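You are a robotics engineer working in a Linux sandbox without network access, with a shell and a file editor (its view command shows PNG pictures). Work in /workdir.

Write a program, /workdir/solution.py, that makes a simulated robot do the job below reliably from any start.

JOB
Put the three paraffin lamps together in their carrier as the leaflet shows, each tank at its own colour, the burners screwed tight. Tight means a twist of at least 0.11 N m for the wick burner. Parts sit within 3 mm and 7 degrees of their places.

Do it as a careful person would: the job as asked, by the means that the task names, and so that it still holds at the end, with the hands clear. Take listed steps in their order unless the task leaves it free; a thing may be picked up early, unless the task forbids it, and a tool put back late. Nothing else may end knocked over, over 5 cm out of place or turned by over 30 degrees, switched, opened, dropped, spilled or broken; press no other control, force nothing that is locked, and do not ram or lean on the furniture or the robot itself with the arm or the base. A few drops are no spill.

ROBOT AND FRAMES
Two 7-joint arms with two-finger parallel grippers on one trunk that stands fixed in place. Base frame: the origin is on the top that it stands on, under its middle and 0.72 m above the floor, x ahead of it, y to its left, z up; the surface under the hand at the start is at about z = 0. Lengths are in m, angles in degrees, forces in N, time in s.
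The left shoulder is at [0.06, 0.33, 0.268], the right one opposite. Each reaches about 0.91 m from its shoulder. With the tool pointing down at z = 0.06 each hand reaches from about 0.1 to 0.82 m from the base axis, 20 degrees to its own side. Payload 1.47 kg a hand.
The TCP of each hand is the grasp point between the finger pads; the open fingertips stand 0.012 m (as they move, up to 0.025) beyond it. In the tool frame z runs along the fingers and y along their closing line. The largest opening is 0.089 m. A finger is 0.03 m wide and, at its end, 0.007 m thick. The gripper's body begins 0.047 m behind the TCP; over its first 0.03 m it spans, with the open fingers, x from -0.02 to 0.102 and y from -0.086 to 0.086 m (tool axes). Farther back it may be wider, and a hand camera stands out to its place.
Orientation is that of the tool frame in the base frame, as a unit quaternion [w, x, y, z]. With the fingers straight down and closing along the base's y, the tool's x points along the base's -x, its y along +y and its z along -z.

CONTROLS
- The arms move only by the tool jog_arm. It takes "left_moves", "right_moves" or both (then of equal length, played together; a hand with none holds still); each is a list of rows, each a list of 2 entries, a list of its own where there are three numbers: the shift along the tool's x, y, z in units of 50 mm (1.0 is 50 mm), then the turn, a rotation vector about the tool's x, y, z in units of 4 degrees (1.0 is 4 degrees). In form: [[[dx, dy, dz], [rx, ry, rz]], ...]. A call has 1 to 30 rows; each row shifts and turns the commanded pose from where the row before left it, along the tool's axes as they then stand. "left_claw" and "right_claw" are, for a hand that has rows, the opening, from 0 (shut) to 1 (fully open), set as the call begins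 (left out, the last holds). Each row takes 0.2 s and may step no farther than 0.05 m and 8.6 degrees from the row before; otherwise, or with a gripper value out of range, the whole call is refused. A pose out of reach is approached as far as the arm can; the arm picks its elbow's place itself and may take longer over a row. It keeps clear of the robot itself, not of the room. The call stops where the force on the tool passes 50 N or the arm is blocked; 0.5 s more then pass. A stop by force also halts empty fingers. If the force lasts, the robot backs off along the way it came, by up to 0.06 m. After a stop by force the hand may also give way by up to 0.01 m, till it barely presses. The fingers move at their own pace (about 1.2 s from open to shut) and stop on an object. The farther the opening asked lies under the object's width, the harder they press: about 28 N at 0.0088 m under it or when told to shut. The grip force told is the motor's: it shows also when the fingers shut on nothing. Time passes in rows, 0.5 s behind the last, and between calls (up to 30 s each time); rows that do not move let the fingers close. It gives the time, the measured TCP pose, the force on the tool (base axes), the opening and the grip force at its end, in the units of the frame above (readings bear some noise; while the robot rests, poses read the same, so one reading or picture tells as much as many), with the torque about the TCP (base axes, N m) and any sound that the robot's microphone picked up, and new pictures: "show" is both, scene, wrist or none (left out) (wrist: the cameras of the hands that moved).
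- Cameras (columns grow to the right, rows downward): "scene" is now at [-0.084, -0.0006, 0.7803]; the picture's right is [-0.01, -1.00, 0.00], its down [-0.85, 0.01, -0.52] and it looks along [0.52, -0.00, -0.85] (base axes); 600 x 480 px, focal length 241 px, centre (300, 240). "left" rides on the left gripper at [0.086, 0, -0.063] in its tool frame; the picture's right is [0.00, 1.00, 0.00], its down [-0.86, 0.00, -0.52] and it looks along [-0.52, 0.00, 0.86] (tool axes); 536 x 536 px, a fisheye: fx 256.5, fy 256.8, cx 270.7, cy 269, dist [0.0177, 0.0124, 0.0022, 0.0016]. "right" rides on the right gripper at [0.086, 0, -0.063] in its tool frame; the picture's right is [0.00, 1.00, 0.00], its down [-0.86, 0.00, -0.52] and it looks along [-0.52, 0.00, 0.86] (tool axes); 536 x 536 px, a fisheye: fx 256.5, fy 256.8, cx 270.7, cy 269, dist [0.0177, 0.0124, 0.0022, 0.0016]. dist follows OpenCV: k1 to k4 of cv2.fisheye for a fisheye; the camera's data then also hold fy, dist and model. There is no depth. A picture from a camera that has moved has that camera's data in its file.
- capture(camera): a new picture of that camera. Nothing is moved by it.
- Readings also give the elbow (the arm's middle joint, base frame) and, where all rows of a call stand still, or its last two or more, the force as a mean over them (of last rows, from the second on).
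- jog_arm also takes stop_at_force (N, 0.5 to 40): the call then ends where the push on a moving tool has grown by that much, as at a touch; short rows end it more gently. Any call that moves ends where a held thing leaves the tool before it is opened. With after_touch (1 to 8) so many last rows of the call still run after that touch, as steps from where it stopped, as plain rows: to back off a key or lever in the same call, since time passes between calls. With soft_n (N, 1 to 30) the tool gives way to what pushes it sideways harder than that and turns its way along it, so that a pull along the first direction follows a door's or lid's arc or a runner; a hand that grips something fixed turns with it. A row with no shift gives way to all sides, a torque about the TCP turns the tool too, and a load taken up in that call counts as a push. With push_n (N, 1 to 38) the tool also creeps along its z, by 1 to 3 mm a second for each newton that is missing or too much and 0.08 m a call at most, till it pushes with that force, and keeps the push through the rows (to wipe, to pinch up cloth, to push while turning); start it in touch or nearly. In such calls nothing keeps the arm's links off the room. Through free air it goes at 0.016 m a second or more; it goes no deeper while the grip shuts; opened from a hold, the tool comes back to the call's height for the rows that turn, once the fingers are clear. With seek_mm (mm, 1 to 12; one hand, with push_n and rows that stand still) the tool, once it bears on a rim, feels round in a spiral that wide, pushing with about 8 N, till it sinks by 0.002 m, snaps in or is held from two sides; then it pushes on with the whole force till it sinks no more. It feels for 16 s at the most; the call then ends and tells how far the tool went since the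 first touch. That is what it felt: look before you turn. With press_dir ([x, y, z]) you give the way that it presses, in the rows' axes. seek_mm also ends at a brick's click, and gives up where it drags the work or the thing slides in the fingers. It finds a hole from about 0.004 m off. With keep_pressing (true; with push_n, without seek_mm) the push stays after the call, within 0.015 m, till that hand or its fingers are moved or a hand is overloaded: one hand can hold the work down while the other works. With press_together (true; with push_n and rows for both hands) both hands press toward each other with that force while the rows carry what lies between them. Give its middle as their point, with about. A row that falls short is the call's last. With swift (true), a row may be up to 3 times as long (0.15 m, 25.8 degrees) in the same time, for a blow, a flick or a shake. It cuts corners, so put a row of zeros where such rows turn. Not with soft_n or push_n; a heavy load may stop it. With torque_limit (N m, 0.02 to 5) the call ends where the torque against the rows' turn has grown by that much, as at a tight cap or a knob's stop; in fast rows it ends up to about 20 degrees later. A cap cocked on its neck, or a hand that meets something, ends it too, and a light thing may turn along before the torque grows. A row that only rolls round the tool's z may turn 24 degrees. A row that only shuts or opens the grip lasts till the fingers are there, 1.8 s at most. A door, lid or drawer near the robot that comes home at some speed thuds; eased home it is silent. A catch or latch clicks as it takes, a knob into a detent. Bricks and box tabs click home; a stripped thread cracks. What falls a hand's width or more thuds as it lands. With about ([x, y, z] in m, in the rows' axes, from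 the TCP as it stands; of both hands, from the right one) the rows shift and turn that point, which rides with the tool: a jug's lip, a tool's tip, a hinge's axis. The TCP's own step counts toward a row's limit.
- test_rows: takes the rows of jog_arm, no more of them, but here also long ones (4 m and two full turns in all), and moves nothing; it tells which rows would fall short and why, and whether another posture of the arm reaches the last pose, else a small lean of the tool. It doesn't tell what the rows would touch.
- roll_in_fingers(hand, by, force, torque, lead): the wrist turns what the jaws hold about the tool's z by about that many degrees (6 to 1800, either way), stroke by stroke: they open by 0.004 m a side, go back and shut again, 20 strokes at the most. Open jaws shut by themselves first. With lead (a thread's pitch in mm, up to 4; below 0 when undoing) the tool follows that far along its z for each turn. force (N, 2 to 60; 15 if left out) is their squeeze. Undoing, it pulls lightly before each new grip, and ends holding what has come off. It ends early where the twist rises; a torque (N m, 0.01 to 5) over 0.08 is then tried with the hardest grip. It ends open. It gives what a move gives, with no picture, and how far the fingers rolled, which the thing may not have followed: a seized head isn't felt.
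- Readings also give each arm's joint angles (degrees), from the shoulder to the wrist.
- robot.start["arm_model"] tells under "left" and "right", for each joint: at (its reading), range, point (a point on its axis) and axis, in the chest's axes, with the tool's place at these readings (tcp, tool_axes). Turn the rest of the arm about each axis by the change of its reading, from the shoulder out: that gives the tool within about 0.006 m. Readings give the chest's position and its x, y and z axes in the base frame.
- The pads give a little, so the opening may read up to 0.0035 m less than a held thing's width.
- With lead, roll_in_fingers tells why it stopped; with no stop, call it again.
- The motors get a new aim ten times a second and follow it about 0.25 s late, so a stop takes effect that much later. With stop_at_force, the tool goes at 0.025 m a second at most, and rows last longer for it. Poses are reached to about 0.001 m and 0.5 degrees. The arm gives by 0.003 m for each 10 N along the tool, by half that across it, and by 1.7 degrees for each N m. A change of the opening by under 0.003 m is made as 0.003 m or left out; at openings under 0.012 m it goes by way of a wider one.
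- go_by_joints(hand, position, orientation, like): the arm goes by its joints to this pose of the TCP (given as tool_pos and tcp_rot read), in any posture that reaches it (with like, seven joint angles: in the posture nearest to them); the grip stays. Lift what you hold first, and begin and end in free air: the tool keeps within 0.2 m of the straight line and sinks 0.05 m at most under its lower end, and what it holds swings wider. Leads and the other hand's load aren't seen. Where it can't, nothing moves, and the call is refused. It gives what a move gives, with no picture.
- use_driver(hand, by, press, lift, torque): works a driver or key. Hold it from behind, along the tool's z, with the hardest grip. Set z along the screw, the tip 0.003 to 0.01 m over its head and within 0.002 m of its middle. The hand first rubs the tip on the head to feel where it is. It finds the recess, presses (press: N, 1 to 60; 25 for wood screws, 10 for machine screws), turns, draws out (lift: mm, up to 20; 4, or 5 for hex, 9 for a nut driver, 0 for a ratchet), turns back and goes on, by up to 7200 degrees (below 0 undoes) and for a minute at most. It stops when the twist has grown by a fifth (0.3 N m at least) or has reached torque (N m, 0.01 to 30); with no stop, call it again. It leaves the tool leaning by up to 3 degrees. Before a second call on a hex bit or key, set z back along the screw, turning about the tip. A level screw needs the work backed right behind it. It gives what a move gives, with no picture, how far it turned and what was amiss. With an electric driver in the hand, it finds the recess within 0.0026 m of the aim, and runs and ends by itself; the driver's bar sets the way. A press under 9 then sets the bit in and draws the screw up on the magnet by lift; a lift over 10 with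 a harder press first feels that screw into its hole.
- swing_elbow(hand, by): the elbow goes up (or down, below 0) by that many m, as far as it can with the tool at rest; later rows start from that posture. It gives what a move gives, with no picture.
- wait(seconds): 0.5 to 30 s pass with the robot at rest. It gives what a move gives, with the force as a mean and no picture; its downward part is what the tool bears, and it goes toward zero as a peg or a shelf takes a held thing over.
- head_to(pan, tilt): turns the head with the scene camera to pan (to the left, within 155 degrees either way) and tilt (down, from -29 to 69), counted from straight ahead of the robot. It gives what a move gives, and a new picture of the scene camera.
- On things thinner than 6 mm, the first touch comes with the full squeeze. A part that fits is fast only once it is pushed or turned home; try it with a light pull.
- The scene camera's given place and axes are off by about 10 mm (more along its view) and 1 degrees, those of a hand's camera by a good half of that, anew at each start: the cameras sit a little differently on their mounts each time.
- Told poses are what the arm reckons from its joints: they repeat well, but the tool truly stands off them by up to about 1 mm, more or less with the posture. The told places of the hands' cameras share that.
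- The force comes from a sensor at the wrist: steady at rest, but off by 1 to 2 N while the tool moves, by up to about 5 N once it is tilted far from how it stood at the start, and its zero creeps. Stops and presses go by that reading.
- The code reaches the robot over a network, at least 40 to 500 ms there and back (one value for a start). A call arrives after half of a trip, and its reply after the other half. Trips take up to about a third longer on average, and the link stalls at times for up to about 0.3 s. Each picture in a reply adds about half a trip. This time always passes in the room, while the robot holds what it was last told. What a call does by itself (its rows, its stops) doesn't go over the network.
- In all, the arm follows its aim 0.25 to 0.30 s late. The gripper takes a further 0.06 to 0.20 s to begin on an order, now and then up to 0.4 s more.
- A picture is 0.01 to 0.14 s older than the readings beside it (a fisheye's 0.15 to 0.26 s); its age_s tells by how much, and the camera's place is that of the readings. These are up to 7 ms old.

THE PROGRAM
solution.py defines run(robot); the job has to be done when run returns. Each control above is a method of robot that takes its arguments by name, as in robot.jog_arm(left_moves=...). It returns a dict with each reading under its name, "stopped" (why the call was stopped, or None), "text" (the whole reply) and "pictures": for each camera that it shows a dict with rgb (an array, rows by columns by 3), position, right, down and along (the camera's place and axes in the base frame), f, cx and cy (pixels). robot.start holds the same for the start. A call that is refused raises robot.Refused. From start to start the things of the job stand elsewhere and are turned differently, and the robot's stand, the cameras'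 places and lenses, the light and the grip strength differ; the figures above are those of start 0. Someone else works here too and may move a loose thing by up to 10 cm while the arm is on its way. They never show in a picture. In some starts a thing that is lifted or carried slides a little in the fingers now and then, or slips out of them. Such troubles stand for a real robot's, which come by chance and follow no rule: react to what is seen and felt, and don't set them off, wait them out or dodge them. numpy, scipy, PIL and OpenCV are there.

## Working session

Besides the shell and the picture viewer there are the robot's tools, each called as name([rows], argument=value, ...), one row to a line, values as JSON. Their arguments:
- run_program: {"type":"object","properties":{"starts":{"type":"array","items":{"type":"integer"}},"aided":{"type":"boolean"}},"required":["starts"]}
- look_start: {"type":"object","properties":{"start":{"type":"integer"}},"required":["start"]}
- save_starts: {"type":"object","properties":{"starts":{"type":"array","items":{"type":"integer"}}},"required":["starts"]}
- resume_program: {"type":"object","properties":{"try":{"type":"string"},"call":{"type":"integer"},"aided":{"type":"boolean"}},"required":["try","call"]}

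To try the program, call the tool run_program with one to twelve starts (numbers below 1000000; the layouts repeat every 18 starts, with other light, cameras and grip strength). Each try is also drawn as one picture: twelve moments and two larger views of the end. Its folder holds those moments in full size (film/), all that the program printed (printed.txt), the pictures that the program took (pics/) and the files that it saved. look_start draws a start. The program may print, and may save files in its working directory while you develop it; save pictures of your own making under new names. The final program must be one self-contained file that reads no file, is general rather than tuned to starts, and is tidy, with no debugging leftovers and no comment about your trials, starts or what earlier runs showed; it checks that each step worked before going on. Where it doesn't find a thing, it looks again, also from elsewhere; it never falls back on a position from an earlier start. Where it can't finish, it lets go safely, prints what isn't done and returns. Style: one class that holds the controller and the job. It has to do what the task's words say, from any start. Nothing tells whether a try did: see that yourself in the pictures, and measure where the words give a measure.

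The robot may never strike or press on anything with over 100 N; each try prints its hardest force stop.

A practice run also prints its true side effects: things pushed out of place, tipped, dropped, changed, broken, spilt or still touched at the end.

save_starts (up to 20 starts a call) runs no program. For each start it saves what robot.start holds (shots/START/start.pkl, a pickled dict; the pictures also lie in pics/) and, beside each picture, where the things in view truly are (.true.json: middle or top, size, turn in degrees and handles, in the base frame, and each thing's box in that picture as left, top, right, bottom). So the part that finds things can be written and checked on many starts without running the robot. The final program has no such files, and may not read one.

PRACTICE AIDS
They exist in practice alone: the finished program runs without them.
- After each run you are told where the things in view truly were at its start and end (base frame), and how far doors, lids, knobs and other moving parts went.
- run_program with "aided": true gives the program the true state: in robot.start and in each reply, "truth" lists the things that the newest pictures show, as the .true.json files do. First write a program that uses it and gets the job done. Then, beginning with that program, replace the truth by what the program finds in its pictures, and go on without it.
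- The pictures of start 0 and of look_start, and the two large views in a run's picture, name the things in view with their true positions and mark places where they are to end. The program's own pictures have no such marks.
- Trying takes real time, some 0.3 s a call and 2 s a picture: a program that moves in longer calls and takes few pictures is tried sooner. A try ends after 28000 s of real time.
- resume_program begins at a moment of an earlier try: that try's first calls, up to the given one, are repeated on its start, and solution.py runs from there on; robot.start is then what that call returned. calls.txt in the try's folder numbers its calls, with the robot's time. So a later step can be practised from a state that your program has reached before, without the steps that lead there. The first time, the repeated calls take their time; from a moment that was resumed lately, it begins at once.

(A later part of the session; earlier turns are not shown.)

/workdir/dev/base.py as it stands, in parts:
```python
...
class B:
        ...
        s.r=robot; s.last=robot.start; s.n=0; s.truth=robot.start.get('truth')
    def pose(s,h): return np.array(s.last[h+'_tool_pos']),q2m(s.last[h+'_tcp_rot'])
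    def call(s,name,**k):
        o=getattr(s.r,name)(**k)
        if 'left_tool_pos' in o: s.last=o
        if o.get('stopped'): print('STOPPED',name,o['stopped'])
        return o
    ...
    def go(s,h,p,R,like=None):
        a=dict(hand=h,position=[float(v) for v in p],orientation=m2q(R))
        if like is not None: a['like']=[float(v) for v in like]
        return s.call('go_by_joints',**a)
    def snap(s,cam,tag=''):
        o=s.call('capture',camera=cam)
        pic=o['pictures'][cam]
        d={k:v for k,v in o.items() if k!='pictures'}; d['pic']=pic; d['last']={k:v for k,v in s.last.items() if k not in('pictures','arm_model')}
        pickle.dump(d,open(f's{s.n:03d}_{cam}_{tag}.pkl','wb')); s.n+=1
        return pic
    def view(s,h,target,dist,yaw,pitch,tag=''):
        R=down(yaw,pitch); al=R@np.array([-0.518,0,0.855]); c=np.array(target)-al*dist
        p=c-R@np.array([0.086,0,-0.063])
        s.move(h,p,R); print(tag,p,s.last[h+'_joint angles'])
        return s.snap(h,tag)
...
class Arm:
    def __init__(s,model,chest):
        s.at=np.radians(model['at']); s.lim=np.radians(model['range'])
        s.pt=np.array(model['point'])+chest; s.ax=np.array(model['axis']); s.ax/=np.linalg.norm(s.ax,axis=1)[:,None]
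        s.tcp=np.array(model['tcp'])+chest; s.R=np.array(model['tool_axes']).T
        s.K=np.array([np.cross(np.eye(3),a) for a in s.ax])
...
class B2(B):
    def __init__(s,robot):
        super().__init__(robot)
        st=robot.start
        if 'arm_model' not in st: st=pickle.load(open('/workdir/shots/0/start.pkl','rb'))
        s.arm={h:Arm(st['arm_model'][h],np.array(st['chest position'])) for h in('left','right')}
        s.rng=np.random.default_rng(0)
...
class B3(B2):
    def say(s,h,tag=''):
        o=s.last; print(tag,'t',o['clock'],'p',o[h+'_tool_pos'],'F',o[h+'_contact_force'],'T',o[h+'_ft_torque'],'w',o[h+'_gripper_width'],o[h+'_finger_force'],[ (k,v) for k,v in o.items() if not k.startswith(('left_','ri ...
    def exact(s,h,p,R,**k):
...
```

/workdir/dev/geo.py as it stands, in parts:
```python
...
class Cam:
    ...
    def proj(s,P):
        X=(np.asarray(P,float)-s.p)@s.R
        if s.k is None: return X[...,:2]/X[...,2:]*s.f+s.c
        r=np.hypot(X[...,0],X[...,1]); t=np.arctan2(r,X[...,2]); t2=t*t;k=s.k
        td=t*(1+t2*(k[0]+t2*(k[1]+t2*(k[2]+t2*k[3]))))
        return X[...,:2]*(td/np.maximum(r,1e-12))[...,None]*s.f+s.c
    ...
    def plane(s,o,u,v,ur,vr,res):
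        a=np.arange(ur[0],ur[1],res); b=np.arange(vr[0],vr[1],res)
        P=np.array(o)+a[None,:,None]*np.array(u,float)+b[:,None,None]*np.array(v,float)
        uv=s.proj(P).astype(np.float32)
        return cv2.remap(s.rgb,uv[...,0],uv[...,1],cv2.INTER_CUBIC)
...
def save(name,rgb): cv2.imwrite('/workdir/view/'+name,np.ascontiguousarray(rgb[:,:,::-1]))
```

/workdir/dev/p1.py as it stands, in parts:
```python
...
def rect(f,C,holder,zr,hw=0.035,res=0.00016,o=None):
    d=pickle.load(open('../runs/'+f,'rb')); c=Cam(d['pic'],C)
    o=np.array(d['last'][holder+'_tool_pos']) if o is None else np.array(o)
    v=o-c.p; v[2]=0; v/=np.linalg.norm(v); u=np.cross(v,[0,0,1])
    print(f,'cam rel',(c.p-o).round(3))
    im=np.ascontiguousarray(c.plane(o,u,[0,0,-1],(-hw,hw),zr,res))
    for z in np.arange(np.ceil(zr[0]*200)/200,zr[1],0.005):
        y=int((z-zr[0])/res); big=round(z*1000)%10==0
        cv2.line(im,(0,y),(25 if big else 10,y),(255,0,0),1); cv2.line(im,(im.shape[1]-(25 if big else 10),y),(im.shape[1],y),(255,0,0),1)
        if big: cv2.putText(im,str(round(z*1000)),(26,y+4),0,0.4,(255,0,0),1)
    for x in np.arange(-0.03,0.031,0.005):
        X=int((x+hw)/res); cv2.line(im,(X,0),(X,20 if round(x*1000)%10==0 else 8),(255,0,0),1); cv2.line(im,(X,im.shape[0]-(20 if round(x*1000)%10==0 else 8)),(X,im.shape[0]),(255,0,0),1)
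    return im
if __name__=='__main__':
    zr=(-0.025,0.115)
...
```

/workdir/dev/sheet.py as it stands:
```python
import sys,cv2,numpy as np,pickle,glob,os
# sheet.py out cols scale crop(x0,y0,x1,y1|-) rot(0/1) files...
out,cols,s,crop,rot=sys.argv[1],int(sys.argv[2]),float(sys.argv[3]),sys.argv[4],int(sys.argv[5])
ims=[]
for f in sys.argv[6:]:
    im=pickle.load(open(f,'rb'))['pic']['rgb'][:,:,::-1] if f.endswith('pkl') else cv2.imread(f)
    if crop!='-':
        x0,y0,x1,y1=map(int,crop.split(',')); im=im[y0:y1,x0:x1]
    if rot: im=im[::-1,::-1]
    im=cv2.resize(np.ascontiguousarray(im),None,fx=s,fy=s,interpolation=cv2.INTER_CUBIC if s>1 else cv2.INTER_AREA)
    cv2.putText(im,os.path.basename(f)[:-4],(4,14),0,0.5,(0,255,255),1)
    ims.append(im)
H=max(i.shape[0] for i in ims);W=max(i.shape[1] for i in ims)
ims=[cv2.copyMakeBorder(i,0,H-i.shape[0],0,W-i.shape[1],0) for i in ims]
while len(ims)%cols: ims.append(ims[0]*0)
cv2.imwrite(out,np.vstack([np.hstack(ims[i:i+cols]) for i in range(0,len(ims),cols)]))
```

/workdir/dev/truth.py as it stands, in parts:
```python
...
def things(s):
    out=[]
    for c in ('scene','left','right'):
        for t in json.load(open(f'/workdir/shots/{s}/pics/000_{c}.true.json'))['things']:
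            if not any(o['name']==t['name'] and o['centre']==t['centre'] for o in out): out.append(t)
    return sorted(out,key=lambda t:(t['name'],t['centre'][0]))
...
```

View /workdir/view/a.png

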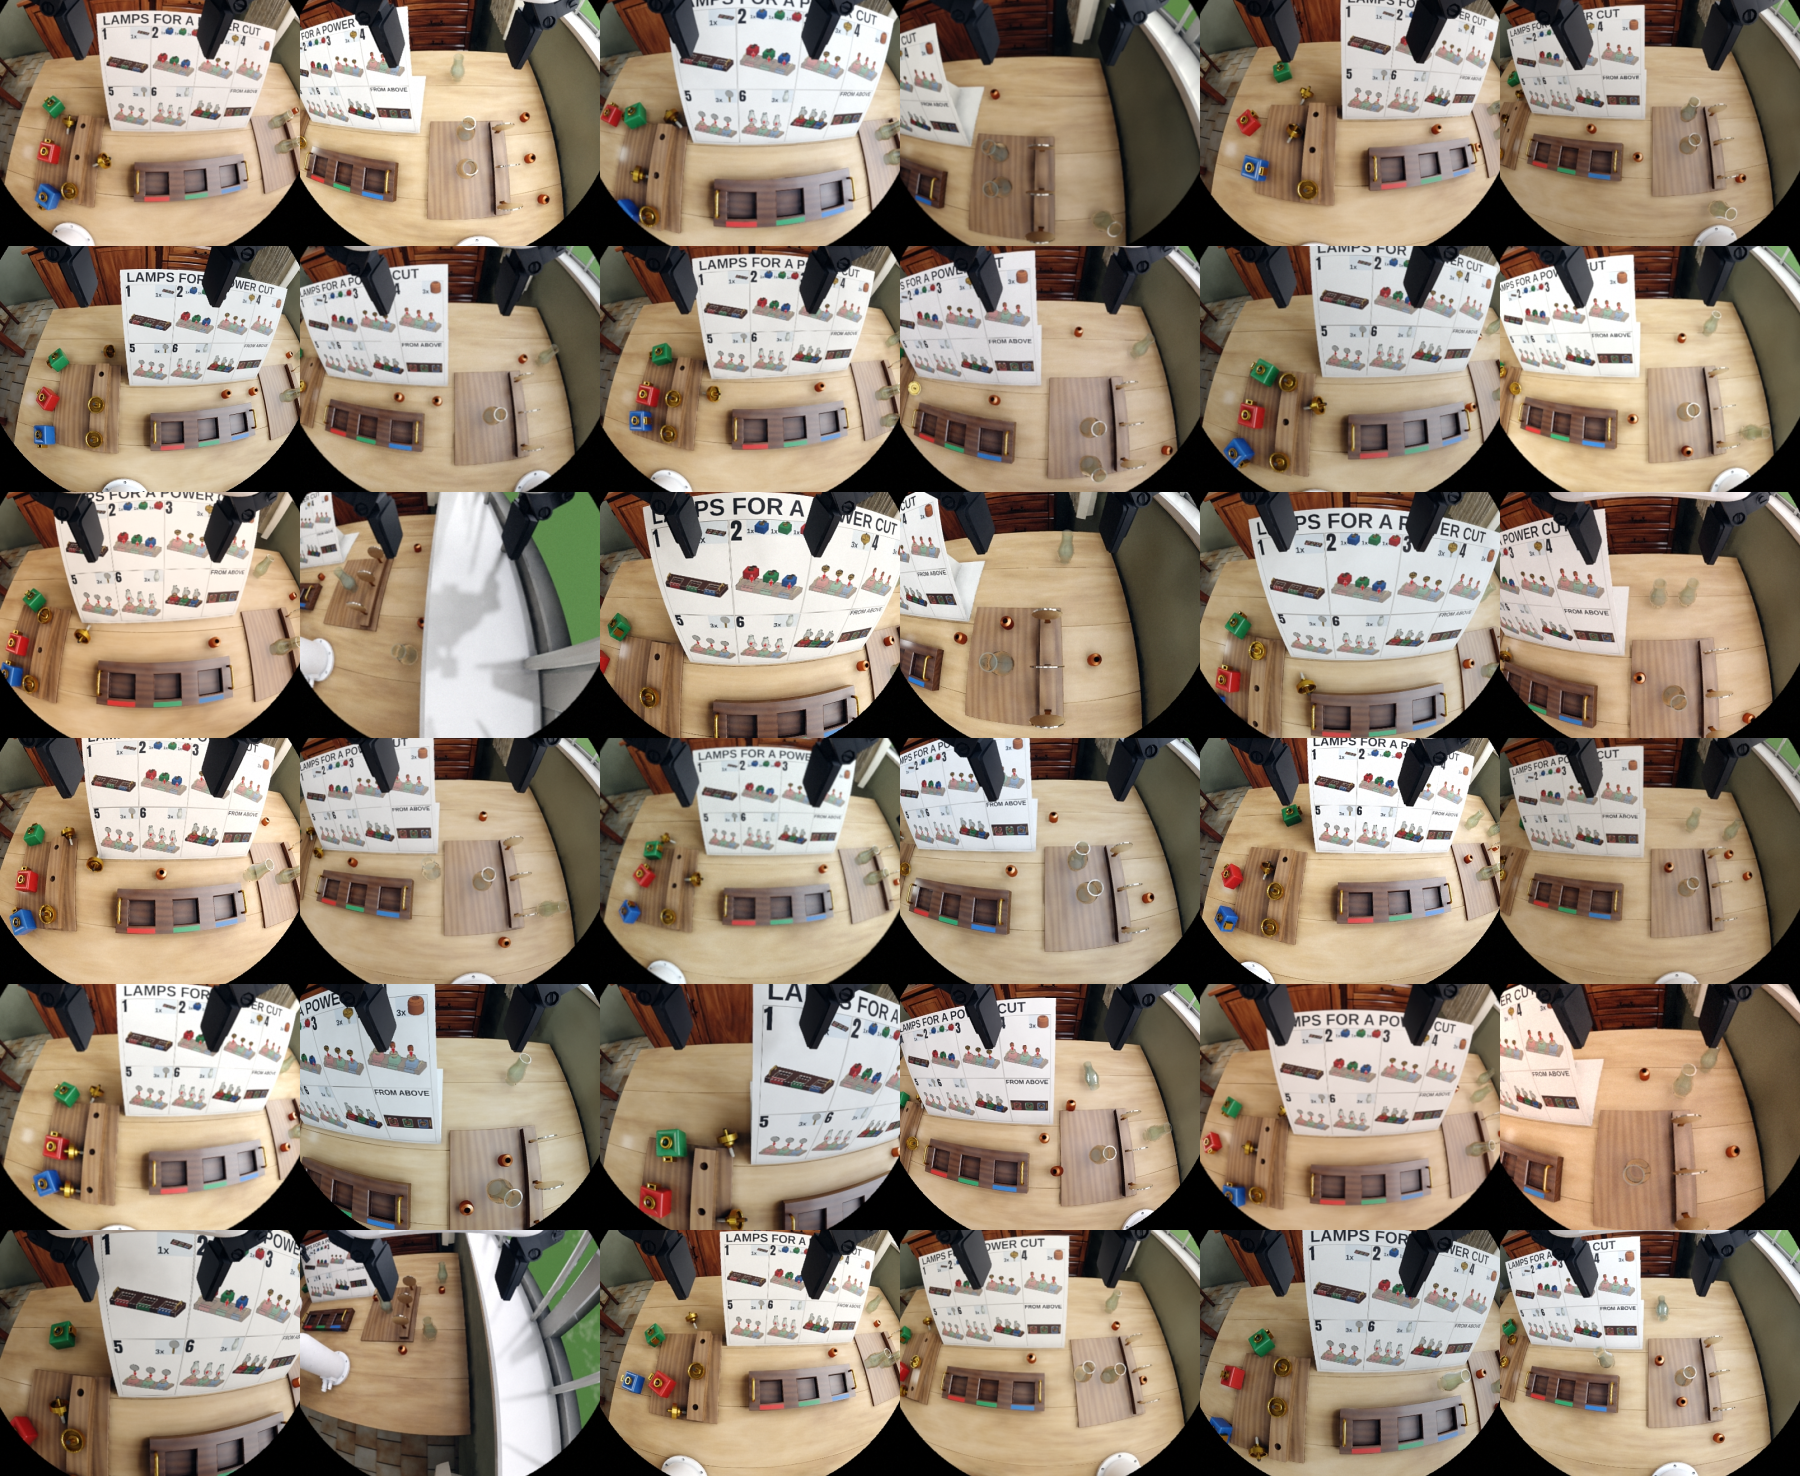

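```bash
mkdir -p /workdir/src && cd /workdir/src && cat > a_head.py <<'E'
"""Assemble three paraffin lamps in their carrier with two arms and their wrist cameras.

Poses are 4 x 4 matrices in the base frame, lengths are in metres and angles in radians unless
a name says otherwise. A part's frame has its origin in the middle of its foot and z along its axis.
"""
import math
from types import SimpleNamespace as Record

import cv2
import numpy as np
from scipy import ndimage
from scipy.sparse.csgraph import dijkstra
from scipy.spatial import cKDTree
from scipy.spatial.transform import Rotation

HANDS = ("left", "right")
OTHER = {"left": "right", "right": "left"}
FULL_OPENING = 0.089
UP = np.array([0.0, 0.0, 1.0])
DOWNWARD = np.diag([-1.0, 1.0, -1.0, 1.0])
CAMERA_MOUNT = np.array([[0, -0.8556, -0.5176, 0.0864], [1, 0, 0, 0], [0, -0.5176, 0.8556, -0.0632], [0, 0, 0, 1]])


def shift(x=0.0, y=0.0, z=0.0):
    pose = np.eye(4)
    pose[:3, 3] = x, y, z
    return pose


def turn(axis, degrees):
    pose = np.eye(4)
    pose[:3, :3] = Rotation.from_euler(axis, degrees, degrees=True).as_matrix()
    return pose


def nudge(step):
    """The pose made of a shift and a rotation vector."""
    pose = shift(*step[:3])
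    pose[:3, :3] = Rotation.from_rotvec(step[3:6]).as_matrix()
    return pose


def invert(pose):
    return np.linalg.inv(pose)


def apply(pose, points):
    return np.asarray(points) @ pose[:3, :3].T + pose[:3, 3]


def unit(vectors):
    return vectors / np.maximum(np.linalg.norm(vectors, axis=-1, keepdims=True), 1e-12)


def angle(a, b):
    """Degrees between two directions."""
    return np.degrees(np.arccos(np.clip(np.sum(unit(a) * unit(b), -1), -1, 1)))


def heading(vector):
    return math.degrees(math.atan2(vector[1], vector[0]))


def blend(start, end, share):
    """The pose part way along the straight line and the shortest turn between two poses."""
    pose = start @ nudge(np.r_[0, 0, 0, share * Rotation.from_matrix(start[:3, :3].T @ end[:3, :3]).as_rotvec()])
    pose[:3, 3] += share * (end[:3, 3] - start[:3, 3])
    return pose


def box(x, y, z):
    """A box between the given limits."""
    low, high = np.array([x, y, z], float).T
    return Record(pose=shift(*(low + high) / 2), half=(high - low) / 2, round=False)


def rod(radius, z0, z1):
    """A cylinder about the z axis."""
    return Record(pose=shift(z=(z0 + z1) / 2), half=np.array([radius, radius, (z1 - z0) / 2]), round=True)


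def placed(pose, solids):
    return [Record(pose=pose @ s.pose, half=s.half, round=s.round) for s in solids]


def distance(points, solids, limit=0.1):
    """Signed distance from points to the nearest solid, not told beyond the limit."""
    flat = points.reshape(-1, 3)
    best = np.full(len(flat), float(limit))
    low, high = flat.min(0), flat.max(0)
    for solid in solids:
        axes, middle = solid.pose[:3, :3], solid.pose[:3, 3]
        reach = np.abs(axes) @ solid.half + limit
        if np.any(middle - reach > high) or np.any(middle + reach < low):
            continue
        near = np.flatnonzero(np.abs(flat[:, 2] - middle[2]) < reach[2])
        local = np.abs((flat[near] - middle) @ axes)
        if solid.round:
            local[:, 0], local[:, 1] = np.hypot(local[:, 0], local[:, 1]), -1.0
        local -= solid.half
        gap = np.linalg.norm(np.maximum(local, 0), axis=1) + np.minimum(local.max(1, initial=-1), 0)
        best[near] = np.minimum(best[near], gap)
    return best.reshape(points.shape[:-1])


def fingertip(opening):
    """How far the fingertips stand beyond the TCP at this opening."""
    return math.sqrt(0.055 ** 2 - (0.035465 - (FULL_OPENING - opening) / 2) ** 2) - 0.030


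def gripper_balls(opening):
    """Rows of x, y, z and radius that fill the gripper, in the tool frame."""
    tip, half, wide = fingertip(opening), opening / 2, 0.0563 + 0.356 * opening
    side = [(x, half + 0.0035, tip - z, 0.0035)
            for x in (-0.0125, -0.006, 0, 0.006, 0.0125) for z in (0.0035, 0.011, 0.019, 0.027, 0.035)]
    side += [(x, half + 0.0065, tip - z, 0.006) for x in (-0.004, 0.004) for z in (0.015, 0.025, 0.035)]
    side += [(0, y, z, 0.015) for y, z in np.linspace((half + 0.007, tip - 0.052), (wide - 0.014, -0.058), 3)]
    side += [(0.006, 0.028, z, 0.031) for z in (-0.078, -0.105, -0.135)] + [(-0.032, 0.015, -0.1, 0.028)]
    middle = [(0.006, 0, -0.076, 0.03), (0.093, 0, -0.07, 0.022), (0.095, 0, -0.09, 0.022),
              (0.075, 0, -0.12, 0.02), (0.05, 0, -0.15, 0.02)]
    side = np.array(side)
    return np.vstack([side, side * [1, -1, 1, 1], middle])

E
cat > b_shapes.py <<'E'

SHAPES = {
    "tank": [box((-0.027, 0.027), (-0.027, 0.027), (0, 0.04)), box((0.027, 0.037), (-0.01, 0.01), (0.018, 0.04)),
             rod(0.012, 0.04, 0.046)],
    "burner": [rod(0.0037, 0, 0.02), rod(0.0064, 0.02, 0.027), rod(0.012, 0.027, 0.035), rod(0.0213, 0.035, 0.047),
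               rod(0.0035, 0.047, 0.06)],
    "dome": [rod(0.0134, 0, 0.025)],
    "reflector": [box((-0.001, 0.001), (-0.0049, 0.0049), (0, 0.042)),
                  *placed(shift(z=0.0665) @ turn("y", 90), [rod(0.0268, -0.0015, 0.0015)])],
    "chimney": [rod(0.0185, 0, 0.015), rod(0.0228, 0.015, 0.052), rod(0.018, 0.052, 0.065), rod(0.015, 0.065, 0.096)],
    "carrier": [box((-0.05, 0.05), (-0.15, 0.15), (0, 0.0283)), box((-0.03, 0.03), (0.137, 0.145), (0.028, 0.052)),
                box((-0.03, 0.03), (-0.145, -0.137), (0.028, 0.052))],
    "leaflet": [box((0, 0.195), (-0.21, 0.21), (0, 0.004)),
                *placed(turn("y", 25), [box((-0.002, 0.1), (-0.21, 0.21), (0, 0.295))])],
    "rack": [box((-0.128, 0.128), (-0.03, 0.174), (0, 0.008)), box((-0.128, 0.128), (-0.03, 0.03), (0, 0.038))],
    "rail": [box((-0.128, 0.128), (-0.03, 0.174), (0, 0.008)), box((-0.128, 0.128), (-0.02, 0.02), (0, 0.03))],
    "room": [box((-2, 2), (-2, 2), (-1, 0)), box((-2, 2), (-1, -0.615), (0, 0.25)), box((-2, 2), (-1, -0.59), (0.222, 0.25)),
             box((-2, 2), (-1, -0.67), (0, 2)), box((-2, -0.42), (-1, -0.5), (0, 2)), box((0.5, 2), (-1, -0.5), (0, 2))],
}
MAST = [rod(0.055, 0, 0.15), box((-0.25, 0.045), (-0.055, 0.055), (0, 1.0))]

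E
cat > c_motion.py <<'E'

class LampJob:
    """The controller and the job."""

    def __init__(self, robot):
        self.robot = robot
        self.reading = robot.start
        self.random = np.random.default_rng(0)
        self.arms = {hand: self.build_arm(hand) for hand in HANDS}
        self.things = []
        self.held = {hand: None for hand in HANDS}
        self.correction = {hand: np.eye(4) for hand in HANDS}

    # Readings and commands

    def command(self, name, **arguments):
        reply = getattr(self.robot, name)(**arguments)
        if "left_tool_pos" in reply:
            self.reading = reply
        return reply

    def tool(self, hand):
        w, x, y, z = self.reading[hand + "_tcp_rot"]
        return nudge(np.r_[self.reading[hand + "_tool_pos"], Rotation.from_quat([x, y, z, w]).as_rotvec()])

    def joints(self, hand):
        return np.radians(self.reading[hand + "_joint angles"])

    def opening(self, hand):
        return float(np.clip(self.reading[hand + "_gripper_width"], 0, FULL_OPENING))

    def set_opening(self, hand, opening):
        self.command("jog_arm", **{hand + "_moves": [[[0, 0, 0], [0, 0, 0]]],
                                   hand + "_claw": float(np.clip(opening / FULL_OPENING, 0, 1))})

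    def glide(self, hand, goal, step=0.02, **options):
        """Move the tool in a straight line. Tells whether it got there without being stopped."""
        start = self.tool(hand)
        way = invert(start) @ goal
        swing = np.degrees(Rotation.from_matrix(way[:3, :3]).magnitude())
        count = int(np.clip(max(np.linalg.norm(way[:3, 3]) / step, swing / 6) + 1, 1, 30))
        poses = [blend(start, goal, i / count) for i in range(count + 1)]
        steps = [invert(a) @ b for a, b in zip(poses, poses[1:])]
        rows = [[(s[:3, 3] / 0.05).tolist(), (Rotation.from_matrix(s[:3, :3]).as_rotvec(degrees=True) / 4).tolist()]
                for s in steps]
        return not self.command("jog_arm", **{hand + "_moves": rows}, **options)["stopped"]

    # Kinematics

    def build_arm(self, hand):
        """Joint twists, balls that fill the links, and a table of postures to start searches from."""
        model, chest = self.robot.start["arm_model"][hand], np.array(self.robot.start["chest position"])
        points, axes = np.array(model["point"]) + chest, unit(np.array(model["axis"], float))
        twists = np.zeros((7, 4, 4))
        twists[:, :3, :3] = np.cross(np.eye(3), axes[:, None])
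        twists[:, :3, 3] = -np.cross(axes, points)
        tool = shift(*(np.array(model["tcp"]) + chest))
        tool[:3, :3] = Rotation.from_matrix(np.array(model["tool_axes"]).T).as_matrix()
        shoulder, elbow, wrist, flange = points[[1, 3, 4, 6]]
        upper, fore = unit(points[2] - shoulder), axes[4] * np.sign((wrist - elbow) @ axes[4])
        a, b, c = axes[[1, 3, 5]] * np.array([[1], [-1], [-1]]) * (1 if hand == "right" else -1)
        bend = wrist - 0.3425 * fore
        spine = [(shoulder * [1, 1, 0], 0, 0), (shoulder, 0, 0.05), (shoulder + 0.09 * a, 1, 0.055),
                 (shoulder + 0.09 * a + 0.15 * upper, 2, 0.052), (shoulder + 0.17 * upper, 2, 0.052), (elbow, 3, 0.05),
                 (elbow + 0.085 * b, 3, 0.052), (bend + 0.05 * fore + 0.075 * b, 4, 0.045), (bend + 0.06 * fore, 4, 0.045),
                 (bend + 0.19 * fore, 4, 0.045), (wrist + 0.065 * c - 0.07 * fore, 5, 0.035), (wrist + 0.065 * c, 5, 0.04),
                 (wrist, 5, 0.045), (flange - 0.097 * tool[:3, 2], 6, 0.045), (flange, 6, 0.042)]
        balls = np.array([(*point, 1, radius + 0.005, link) for (p, _, _), (q, link, radius) in zip(spine, spine[1:])
                          for point in np.linspace(q, p, int(np.linalg.norm(q - p) / 0.045) + 1, endpoint=False)])
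        arm = Record(at=np.radians(model["at"]), limits=np.radians(model["range"]).T, points=points, axes=axes,
                     twists=twists, tool=tool, balls=balls[:, :4], radii=balls[:, 4], link=balls[:, 5].astype(int))
        seeds = self.random.normal([0, -0.2, 0, 2.1, 0, 1.3, 0], [1.2, 0.7, 0.7, 0.6, 0.9, 0.7, 0], (40000, 7))
        arm.seeds = seeds[np.all((seeds > arm.limits[0]) & (seeds < arm.limits[1]), 1)]
        arm.seed_tools = self.links(arm, arm.seeds)[:, 7] @ tool
        arm.seed_tree = cKDTree(np.c_[arm.seed_tools[:, :3, 3], 0.25 * arm.seed_tools[:, :3, 2]])
        return arm

    @staticmethod
    def links(arm, postures):
        """How each link has moved from the model's posture, for a batch of postures."""
        frames = np.tile(np.eye(4), (len(postures), 8, 1, 1))
        for j, twist in enumerate(arm.twists):
            a = (postures[:, j] - arm.at[j])[:, None, None]
            frames[:, j + 1] = frames[:, j] @ (np.eye(4) + np.sin(a) * twist + (1 - np.cos(a)) * (twist @ twist))
        return frames

    def solve(self, arm, goals, postures, rounds=14):
        """Damped inverse kinematics for a batch. Gives the postures and which of them reach their goals."""
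        for _ in range(rounds):
            frames = self.links(arm, postures)
            tools = frames[:, 7] @ arm.tool
            axes = np.einsum("njab,jb->nja", frames[:, :7, :3, :3], arm.axes)
            points = np.einsum("njab,jb->nja", frames[:, :7, :3, :3], arm.points) + frames[:, :7, :3, 3]
            twist = np.cross(tools[:, :3, :3], goals[:, :3, :3], axis=1).sum(2) / 2
            error = np.c_[goals[:, :3, 3] - tools[:, :3, 3], 0.3 * twist]
            jacobian = np.concatenate([np.cross(axes, tools[:, None, :3, 3] - points), 0.3 * axes], 2)
            normal = jacobian.transpose(0, 2, 1) @ jacobian + 2e-4 * np.eye(6)
            step = (jacobian @ np.linalg.solve(normal, error[..., None]))[..., 0]
            step *= 0.4 / np.maximum(np.abs(step).max(1, keepdims=True), 0.4)
            postures = np.clip(postures + step, arm.limits[0] + 0.03, arm.limits[1] - 0.03)
        return postures, np.abs(tools - goals).max((1, 2)) < 5e-4

    def seeds(self, hand, goals, count):
        arm = self.arms[hand]
        index = arm.seed_tree.query(np.c_[goals[:, :3, 3], 0.25 * goals[:, :3, 2]], count - 1)[1]
        present = np.broadcast_to(self.joints(hand), (len(goals), 1, 7))
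        postures = np.concatenate([arm.seeds[index], present], 1)
        tools = (self.links(arm, postures.reshape(-1, 7))[:, 7] @ arm.tool).reshape(len(goals), count, 4, 4)
        along = np.einsum("ksab,ka->ksb", tools[..., :3, :2], goals[:, :3, 0])
        roll = np.arctan2(along[..., 1], along[..., 0]) * np.sign(arm.axes[6] @ arm.tool[:3, 2])
        postures[..., 6] = (postures[..., 6] + roll + np.pi) % (2 * np.pi) - np.pi
        return postures.reshape(-1, 7)

    # Keeping clear

    def solids(self, without=()):
        """Everything on and around the table that isn't in a hand."""
        loose = [t for t in self.things if not any(t is u for u in (*without, *self.held.values()))]
        return MAST + [solid for thing in loose for solid in placed(thing.pose, SHAPES[thing.kind])]

    def hand_balls(self, hand, opening=None):
        """Balls that fill the gripper and what it holds, in the tool frame."""
        balls = gripper_balls(self.opening(hand) if opening is None else opening)
        part = self.held[hand]
        if part is None:
            return balls
        load = [(*apply(part.grip @ s.pose, point), s.half.min()) for s in SHAPES[part.kind]
                for point in np.array(np.meshgrid(*[np.unique([h, 0, -h]) for h in s.half - s.half.min()])).reshape(3, -1).T]
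        return np.vstack([balls, load])

    def robot_balls(self, hand):
        """Balls that fill an arm and its gripper as they stand, in the base frame."""
        arm, balls = self.arms[hand], gripper_balls(self.opening(hand))
        frames = self.links(arm, self.joints(hand)[None])[0]
        return np.vstack([np.c_[np.einsum("mab,mb->ma", frames[arm.link, :3], arm.balls), arm.radii],
                          np.c_[apply(self.tool(hand), balls[:, :3]), balls[:, 3]]])

    def off_other_arm(self, hand, centres):
        balls = self.robot_balls(OTHER[hand])
        balls = balls[balls[:, 3] > 0.01]
        squares = (centres ** 2).sum(-1)[..., None] - 2 * centres @ balls[:, :3].T + (balls[:, :3] ** 2).sum(1)
        return (np.sqrt(np.maximum(squares, 0)) - balls[:, 3]).min(-1) - 0.03

    def hand_gaps(self, hand, tools, balls, solids):
        """Free space around each ball of the hand, for a batch of tool poses."""
        centres = np.einsum("nab,mb->nma", tools[:, :3, :3], balls[:, :3]) + tools[:, None, :3, 3]
        return np.minimum(distance(centres, solids, 0.07), self.off_other_arm(hand, centres)) - balls[:, 3]

    def arm_gaps(self, hand, frames, solids):
        """Free space around the moving links, toward the room, the other arm and the arm's own trunk."""
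        arm = self.arms[hand]
        centres = np.einsum("nmab,mb->nma", frames[:, arm.link, :3], arm.balls)
        moving, inner, outer = arm.link > 0, arm.link <= 2, arm.link >= 5
        gaps = np.minimum(distance(centres[:, moving], solids, 0.12), self.off_other_arm(hand, centres[:, moving]))
        bulk = gripper_balls(FULL_OPENING)
        bulk = bulk[bulk[:, 3] > 0.01]
        tools = frames[:, 7] @ arm.tool
        ends = np.concatenate([centres[:, outer], bulk[:, :3] @ tools[:, :3, :3].transpose(0, 2, 1) + tools[:, None, :3, 3]], 1)
        own = (np.linalg.norm(ends[:, :, None] - centres[:, None, inner], axis=3) - arm.radii[inner]).min(2)
        return np.c_[gaps - arm.radii[moving], own - np.r_[arm.radii[outer], bulk[:, 3] + 0.008]]

    def rate(self, hand, paths, balls, solids, margin=0.001, tries=14):
        """Best postures for each candidate path of tool poses, and its cost (infinite where it can't be done)."""
        arm, paths = self.arms[hand], np.array(paths)
        count, length = paths.shape[:2]
        gaps = self.hand_gaps(hand, paths.reshape(-1, 4, 4), balls, solids).reshape(count, -1)
        scale = np.tile(0.002 + 0.3 * balls[:, 3], length)
        costs = np.where(gaps.min(1) > margin, 3 * np.exp(-np.maximum(gaps, 0) / scale).max(1), np.inf)
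        costs += 0.2 * np.exp(-np.maximum(gaps, 0) / scale).sum(1) / length
        best = np.zeros((count, length, 7))
        free = np.flatnonzero(np.isfinite(costs))
        if len(free) == 0:
            return best, costs
        postures, chain, strain = self.seeds(hand, paths[free, 0], tries), [], 0
        for i in range(length):
            postures, reached = self.solve(arm, np.repeat(paths[free, i], tries, 0), postures, 8 if i else 16)
            room = self.arm_gaps(hand, self.links(arm, postures), solids).min(1)
            slack = np.minimum(postures - arm.limits[0], arm.limits[1] - postures)
            here = (6 * np.exp(-np.maximum(room, 0) / 0.015) + 4 * np.exp(-slack / 0.08).sum(1)
                    + 0.3 * postures[:, 2] ** 2 + 0.1 * postures[:, 4] ** 2 + 2 * np.exp(-(postures[:, 5] / 0.3) ** 2))
            strain = np.maximum(strain, np.where(reached & (room > 0.004) & (slack.min(1) > 0.05), here, np.inf))
            chain.append(postures)
        strain = strain + 0.12 * np.abs(chain[0] - self.joints(hand)) @ [2, 2, 2, 2, 2, 2, 1]
        pick = np.arange(len(free)) * tries + strain.reshape(-1, tries).argmin(1)
        best[free], costs[free] = np.stack(chain, 1)[pick], costs[free] + strain[pick]
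        return best, costs

    def route(self, hand, goal, samples):
        """Postures that lead to the goal posture by straight moves of the joints, or None."""
        arm, solids, balls = self.arms[hand], self.solids(), self.hand_balls(hand)
        start = self.joints(hand)

        def gaps(postures):
            frames = self.links(arm, postures)
            tools = frames[:, 7] @ arm.tool
            return np.c_[self.hand_gaps(hand, tools, balls, solids), self.arm_gaps(hand, frames, solids)], tools

        end_gaps, ends = gaps(np.array([start, goal]))
        steepest = angle(ends[:, :3, 2], -UP).max() + (15 if self.held[hand] else 60)

        def is_free(a, b):
            postures = np.linspace(a, b, int(np.abs(b - a).max() / 0.03) + 2)
            room, tools = gaps(postures)
            away = np.abs(postures[:, None] - [start, goal]).max(2)[..., None]
            needed = np.minimum(0.018, (end_gaps - 0.002 + 0.02 * away).min(1))
            return np.all(room > needed) and angle(tools[:, :3, 2], -UP).max() < steepest

        if is_free(start, goal):
            return [goal]
        shares = np.r_[0, 1, 0, 1, self.random.uniform(0, 1, samples)]
        spread = np.r_[0, 0, 0, 0, self.random.uniform(0, 0.12, samples)]
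        lifts = np.r_[0.06, 0.06, 0.15, 0.15, self.random.uniform(0.03, 0.3, samples)]
        seeds = start + shares[:, None] * (goal - start) + 5 * spread[:, None] * self.random.normal(size=(len(shares), 7))
        goals = self.links(arm, seeds)[:, 7] @ arm.tool
        for pose, share, wide, lift in zip(goals, shares, spread, lifts):
            line = blend(ends[0], ends[1], share)
            axis = np.cross(pose[:3, 2], line[:3, 2])
            pose[:] = nudge(np.r_[0, 0, 0, unit(axis) * np.radians(angle(pose[:3, 2], line[:3, 2]))]) @ pose
            pose[:3, 3] = line[:3, 3] + lift * UP + wide * self.random.normal(size=3) * [1, 1, 0]
        postures, reached = self.solve(arm, goals, seeds)
        nodes = np.vstack([start, goal, postures[reached & (gaps(postures)[0].min(1) > 0.01)]])
        lengths = np.linalg.norm((nodes[:, None] - nodes) * [1, 1, 1, 1, 0.7, 0.7, 0.3], axis=2) + 0.3
        cleared = {(0, 1): False}
        for _ in range(4 * samples):
            for (i, j), free in cleared.items():
                if not free:
                    lengths[i, j] = lengths[j, i] = 0
            before, way = dijkstra(lengths, indices=1, return_predecessors=True)[1], [0]
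            while before[way[-1]] >= 0:
                way.append(before[way[-1]])
            if len(way) == 1:
                break
            for edge in (tuple(sorted(pair)) for pair in zip(way, way[1:])):
                if edge not in cleared:
                    cleared[edge] = is_free(*nodes[list(edge)])
                if not cleared[edge]:
                    break
            else:
                return list(nodes[way[1:]])
        return None

    def travel(self, hand, goal):
        """Go to a posture through free air, in hops short enough to stay on the checked way."""
        arm = self.arms[hand]
        for samples in (30, 100, 200):
            way = self.route(hand, goal, samples)
            if way is None:
                continue
            try:
                for a, b in zip([self.joints(hand)] + way, way):
                    hops = int(np.max(np.abs(b - a) / [1, 0.8, 1, 0.8, 1.2, 1, 2.6])) + 1
                    for posture in np.linspace(a, b, hops + 1)[1:]:
                        pose = self.links(arm, posture[None])[0, 7] @ arm.tool
                        x, y, z, w = Rotation.from_matrix(pose[:3, :3]).as_quat().tolist()
                        if self.command("go_by_joints", hand=hand, position=pose[:3, 3].tolist(), orientation=[w, x, y, z],
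                                        like=np.degrees(posture).tolist())["stopped"]:
                            return False
                return True
            except self.robot.Refused:
                continue
        return False

    def go_to_best(self, hand, poses, penalties=0.0, margin=0.012):
        """Go to the most convenient of several tool poses. Gives its index, or None."""
        postures, costs = self.rate(hand, [[pose] for pose in poses], self.hand_balls(hand), self.solids(), margin)
        costs = costs + penalties
        for i in np.argsort(costs)[:4]:
            if np.isfinite(costs[i]) and self.travel(hand, postures[i, 0]):
                return i
        return None

    def park(self, hand):
        """Raise an arm out of the other's way."""
        side = 1 if hand == "left" else -1
        if self.tool(hand)[2, 3] < 0.55:
            self.go_to_best(hand, [shift(0.33, side * y, 0.6) @ turn("z", yaw) @ DOWNWARD @ turn("y", -20 * math.cos(math.radians(yaw)))
                                   for y in (0.42, 0.34) for yaw in (-90, -45, 0, 45, 90, 180)], np.repeat([0, 0.5], 6))

E
cd /workdir/dev; cat > g1.py <<'E'
import sys; sys.path.insert(0,'/workdir/dev')
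from geo import Cam,save,pickle; from cal0 import *
exec(open('../src/a_head.py').read())
out=[]
for f in('s024_right_grip_front','s027_right_grip_front0.03','s031_right_grip_side','s033_right_grip_45'):
    d=pickle.load(open(f'../runs/004_start0/{f}.pkl','rb')); c=Cam(d['pic'],CR); L=d['last']
    w,x,y,z=L['left_tcp_rot']; T=nudge(np.r_[L['left_tool_pos'],Rotation.from_quat([x,y,z,w]).as_rotvec()])
    im=cv2.resize(c.rgb,None,fx=2,fy=2,interpolation=cv2.INTER_CUBIC)
    for b in gripper_balls(L['left_gripper_width']):
        p=apply(T,b[:3]); cv2.circle(im,tuple((c.proj(p)*2+.5).astype(int).tolist()),int(2*256*b[3]/np.linalg.norm(p-c.p)),(255,0,0),1)
    out.append(im[250:950,300:800])
save('a.png',np.hstack(out))
E
python g1.py
```

```text
(no output)
```

View /workdir/view/a.png

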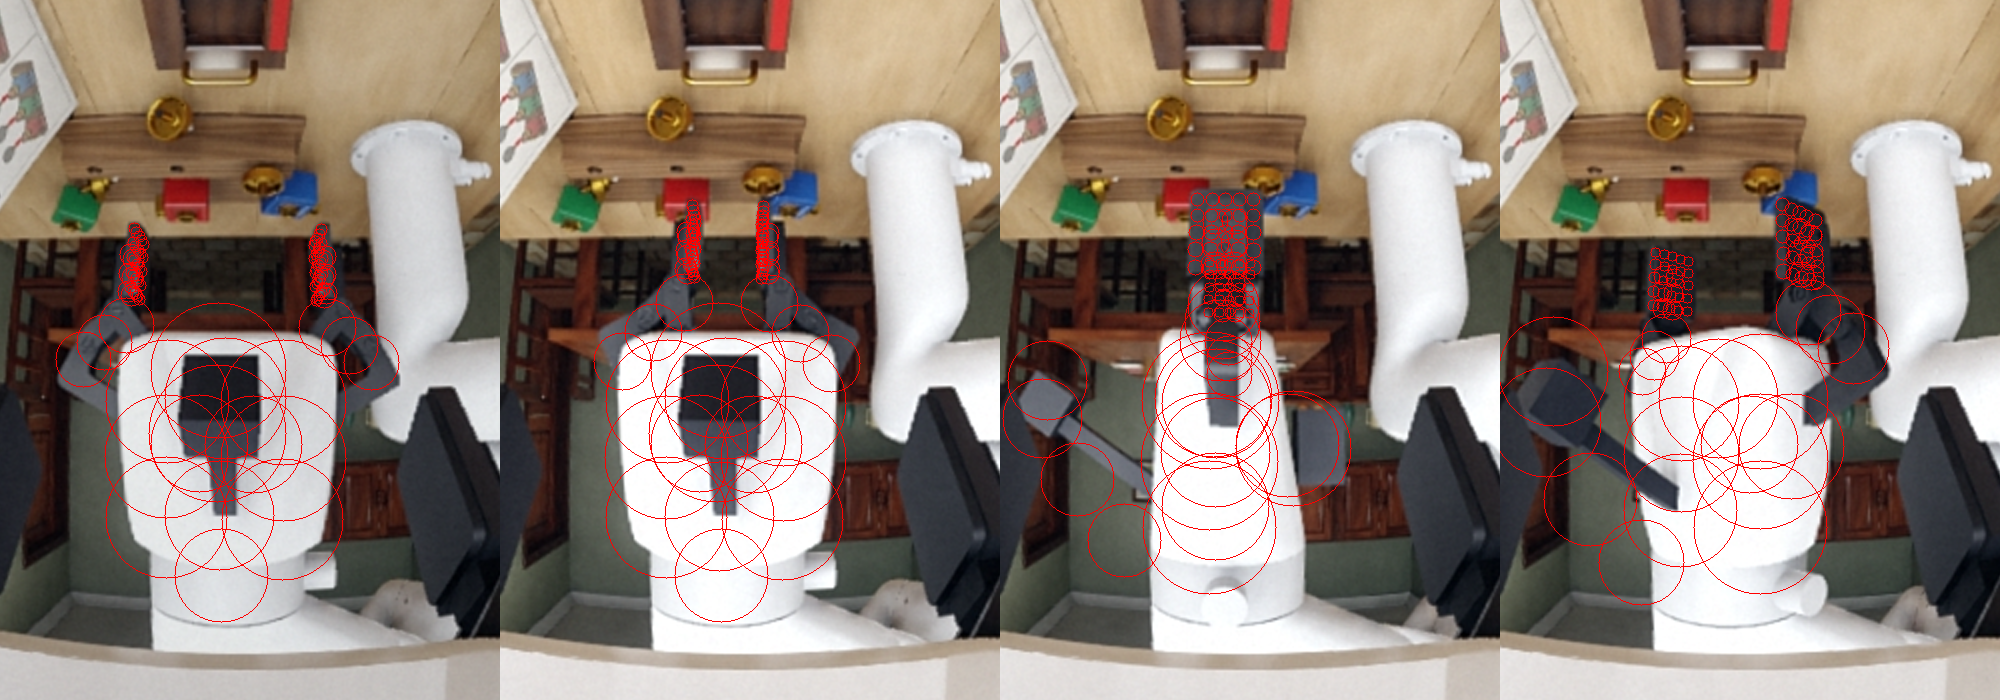

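```bash
cd /workdir/dev; cat > p3.py <<'E'
from geo import *; from cal0 import *
def ortho(f,C,z,xr,yr,res=0.0006):
    d=pickle.load(open('../runs/'+f,'rb')); c=Cam(d['pic'],C); print(f,c.p)
    im=np.ascontiguousarray(c.plane([0,0,z],[0,-1,0],[-1,0,0],(-yr[1],-yr[0]),(-xr[1],-xr[0]),res))
    for y in np.arange(np.ceil(yr[0]*50)/50,yr[1],0.02):
        X=int((yr[1]-y)/res); cv2.line(im,(X,0),(X,14),(255,0,0),1); cv2.putText(im,str(round(y*100)),(X-8,26),0,0.35,(255,0,0),1)
        for x in np.arange(np.ceil(xr[0]*50)/50,xr[1],0.02): cv2.circle(im,(X,int((xr[1]-x)/res)),1,(0,0,255),-1)
    for x in np.arange(np.ceil(xr[0]*50)/50,xr[1],0.02):
        Y=int((xr[1]-x)/res); cv2.line(im,(0,Y),(14,Y),(255,0,0),1); cv2.putText(im,str(round(x*100)),(16,Y+4),0,0.35,(255,0,0),1)
    return im
if __name__=='__main__':
  ims=[ortho('008_start0/s001_right_refl_held.pkl',CR,0.008,(0.14,0.46),(-0.45,-0.18)),ortho('008_start0/s017_right_sill.pkl',CR,0.03,(0.14,0.46),(-0.45,-0.18)),ortho('008_start0/s001_right_refl_held.pkl',CR,0.03,(0.14,0.46),(-0.45,-0.18)),ortho('003_start0/s012_left_bur0.pkl',CL,0.038,(0.14,0.46),(0.23,0.5))]
  save('a.png',np.hstack(ims))
E
python p3.py; python sheet.py ../view/b.png 6 0.55 - 1 ../runs/003_start0/s00[0-5]*pkl ../runs/003_start0/s01[2-7]*pkl
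```

```text
008_start0/s001_right_refl_held.pkl [ 0.3037 -0.3011  0.2609]
008_start0/s017_right_sill.pkl [ 0.3554 -0.3843  0.4287]
008_start0/s001_right_refl_held.pkl [ 0.3037 -0.3011  0.2609]
003_start0/s012_left_bur0.pkl [0.2193 0.2479 0.1531]
```

View /workdir/view/a.png

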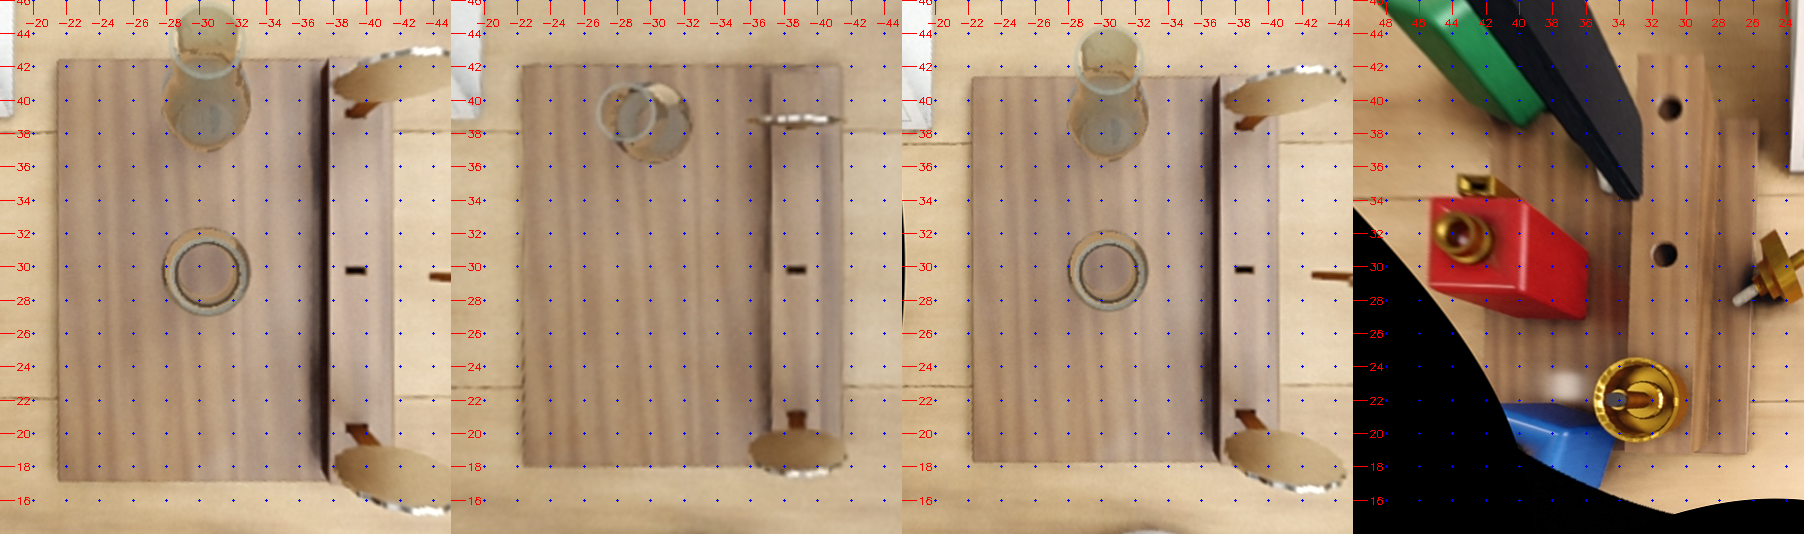

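```bash
cd /workdir/src && python - <<'E'
s=open('a_head.py').read()
s=s.replace('''    side += [(0.006, 0.028, z, 0.031) for z in (-0.078, -0.105, -0.135)] + [(-0.032, 0.015, -0.1, 0.028)]
    middle = [(0.006, 0, -0.076, 0.03), (0.093, 0, -0.07, 0.022), (0.095, 0, -0.09, 0.022),
              (0.075, 0, -0.12, 0.02), (0.05, 0, -0.15, 0.02)]
''','''    side += [(0.006, 0.028, z, 0.031) for z in (-0.076, -0.1, -0.125)]
    side += [(-0.032, 0.015, -0.1, 0.028), (0, 0.045, -0.16, 0.016)]
    middle = [(0.006, 0, -0.076, 0.029), (0, 0, -0.15, 0.047), (0.093, 0, -0.072, 0.022), (0.093, 0, -0.085, 0.022),
              (0.068, 0, -0.1, 0.012), (0.048, 0, -0.113, 0.012)]
''')
s+='''
def project(view, points):
    """Pixels at which a fisheye view shows these points."""
    local = (np.asarray(points) - view.pose[:3, 3]) @ view.pose[:3, :3]
    radius = np.hypot(local[..., 0], local[..., 1])
    off_axis = np.arctan2(radius, local[..., 2])
    bent = off_axis * np.polyval(view.lens, off_axis ** 2)
    return local[..., :2] * (bent / np.maximum(radius, 1e-12))[..., None] * view.focal + view.centre


def sight(view, pixels):
    """Directions in which a fisheye view looks through these pixels."""
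    flat = (np.asarray(pixels, float) - view.centre) / view.focal
    bent = off_axis = np.linalg.norm(flat, axis=-1, keepdims=True)
    for _ in range(6):
        off_axis = bent / np.polyval(view.lens, off_axis ** 2)
    return np.concatenate([unit(flat) * np.sin(off_axis), np.cos(off_axis)], -1) @ view.pose[:3, :3].T

'''
open('a_head.py','w').write(s)
s=open('b_shapes.py').read()
s=s.replace('''[box((-0.128, 0.128), (-0.03, 0.174), (0, 0.008)), box((-0.128, 0.128), (-0.03, 0.03), (0, 0.038))]''','''[box((-0.128, 0.128), (-0.051, 0.153), (0, 0.008)), box((-0.12, 0.12), (-0.02, 0.02), (0, 0.038))]''')
s=s.replace('''[box((-0.128, 0.128), (-0.03, 0.174), (0, 0.008)), box((-0.128, 0.128), (-0.02, 0.02), (0, 0.03))]''','''[box((-0.127, 0.127), (-0.029, 0.173), (0, 0.008)), box((-0.121, 0.121), (-0.016, 0.016), (0, 0.025))]''')
s=s.replace('''MAST = [rod(0.055, 0, 0.15), box((-0.25, 0.045), (-0.055, 0.055), (0, 1.0))]''','''STAND = [rod(0.055, 0, 0.15), box((-0.25, 0.045), (-0.055, 0.055), (0, 1.0)),
         *[solid for y in (-0.33, 0.33) for solid in placed(shift(0.06, y), [
             rod(0.066, 0, 0.012), rod(0.048, 0, 0.15), box((-0.11, 0), (-0.03, 0.03), (0, 0.06))])]]''')
open('b_shapes.py','w').write(s)
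s=open('c_motion.py').read()
s=s.replace('return MAST +','return STAND +')
open('c_motion.py','w').write(s)
E
cd ../dev; cat > draw.py <<'E'
import pickle,glob,json,sys,os
import numpy as np, cv2
np.set_printoptions(precision=4,suppress=True,linewidth=200)
def src(*names):
    return ''.join(open(f).read() for f in sorted(glob.glob('/workdir/src/[a-z]_*.py')) if not names or os.path.basename(f)[0] in names)
def save(name,rgb): cv2.imwrite('/workdir/view/'+name,np.ascontiguousarray(rgb[:,:,::-1]))
def wire(s):
    if s.round:
        a=np.linspace(0,2*np.pi,40); L=[np.c_[np.cos(a)*s.half[0],np.sin(a)*s.half[0],np.full(40,z)] for z in(-s.half[2],s.half[2])]
    else:
        L=[];t=np.linspace(-1,1,30)
        for k in range(3):
            for a in(-1,1):
                for b in(-1,1): L.append(np.roll(np.c_[t,np.full(30,a),np.full(30,b)],k,1)*s.half)
    return [l@s.pose[:3,:3].T+s.pose[:3,3] for l in L]
def grid(ims,cols):
    H=max(i.shape[0] for i in ims);W=max(i.shape[1] for i in ims)
    ims=[cv2.copyMakeBorder(np.ascontiguousarray(i),0,H-i.shape[0],0,W-i.shape[1],0) for i in ims]
    while len(ims)%cols: ims.append(ims[0]*0)
    return np.vstack([np.hstack(ims[i:i+cols]) for i in range(0,len(ims),cols)])
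def label(im,t,y=12,c=(255,255,0)):
    im=np.ascontiguousarray(im); cv2.putText(im,str(t),(2,y),0,0.42,(0,0,0),3); cv2.putText(im,str(t),(2,y),0,0.42,c,1); return im
E
cat > g2.py <<'E'
from draw import *; from truth import things; from geo import Cam
exec(src('a','b'))
out=[]
for s,h in((0,'left'),(3,'left'),(8,'right'),(11,'left'),(13,'right'),(15,'left'),(16,'left'),(7,'right')):
    st=pickle.load(open(f'../shots/{s}/start.pkl','rb')); c=Cam(st['pictures'][h]); im=c.rgb.copy()
    car=[t for t in things(s) if 'carrier' in t['name']][0]['centre']; T=shift(car[0],car[1])
    for k,P in(('leaflet',shift(0.135,0)),('carrier',shift()),('rail',shift(0.039,-0.402)),('rack',shift(0.04,0.278))):
        for so in placed(T@P,SHAPES[k]):
            for l in wire(so): cv2.polylines(im,[(c.proj(l)*8).astype(np.int32)],False,(255,0,0),1,cv2.LINE_AA,3)
    out.append(label(im[:440][::-1,::-1],s))
save('a.png',grid(out,4))
E
python g2.py
```

```text
(no output)
```

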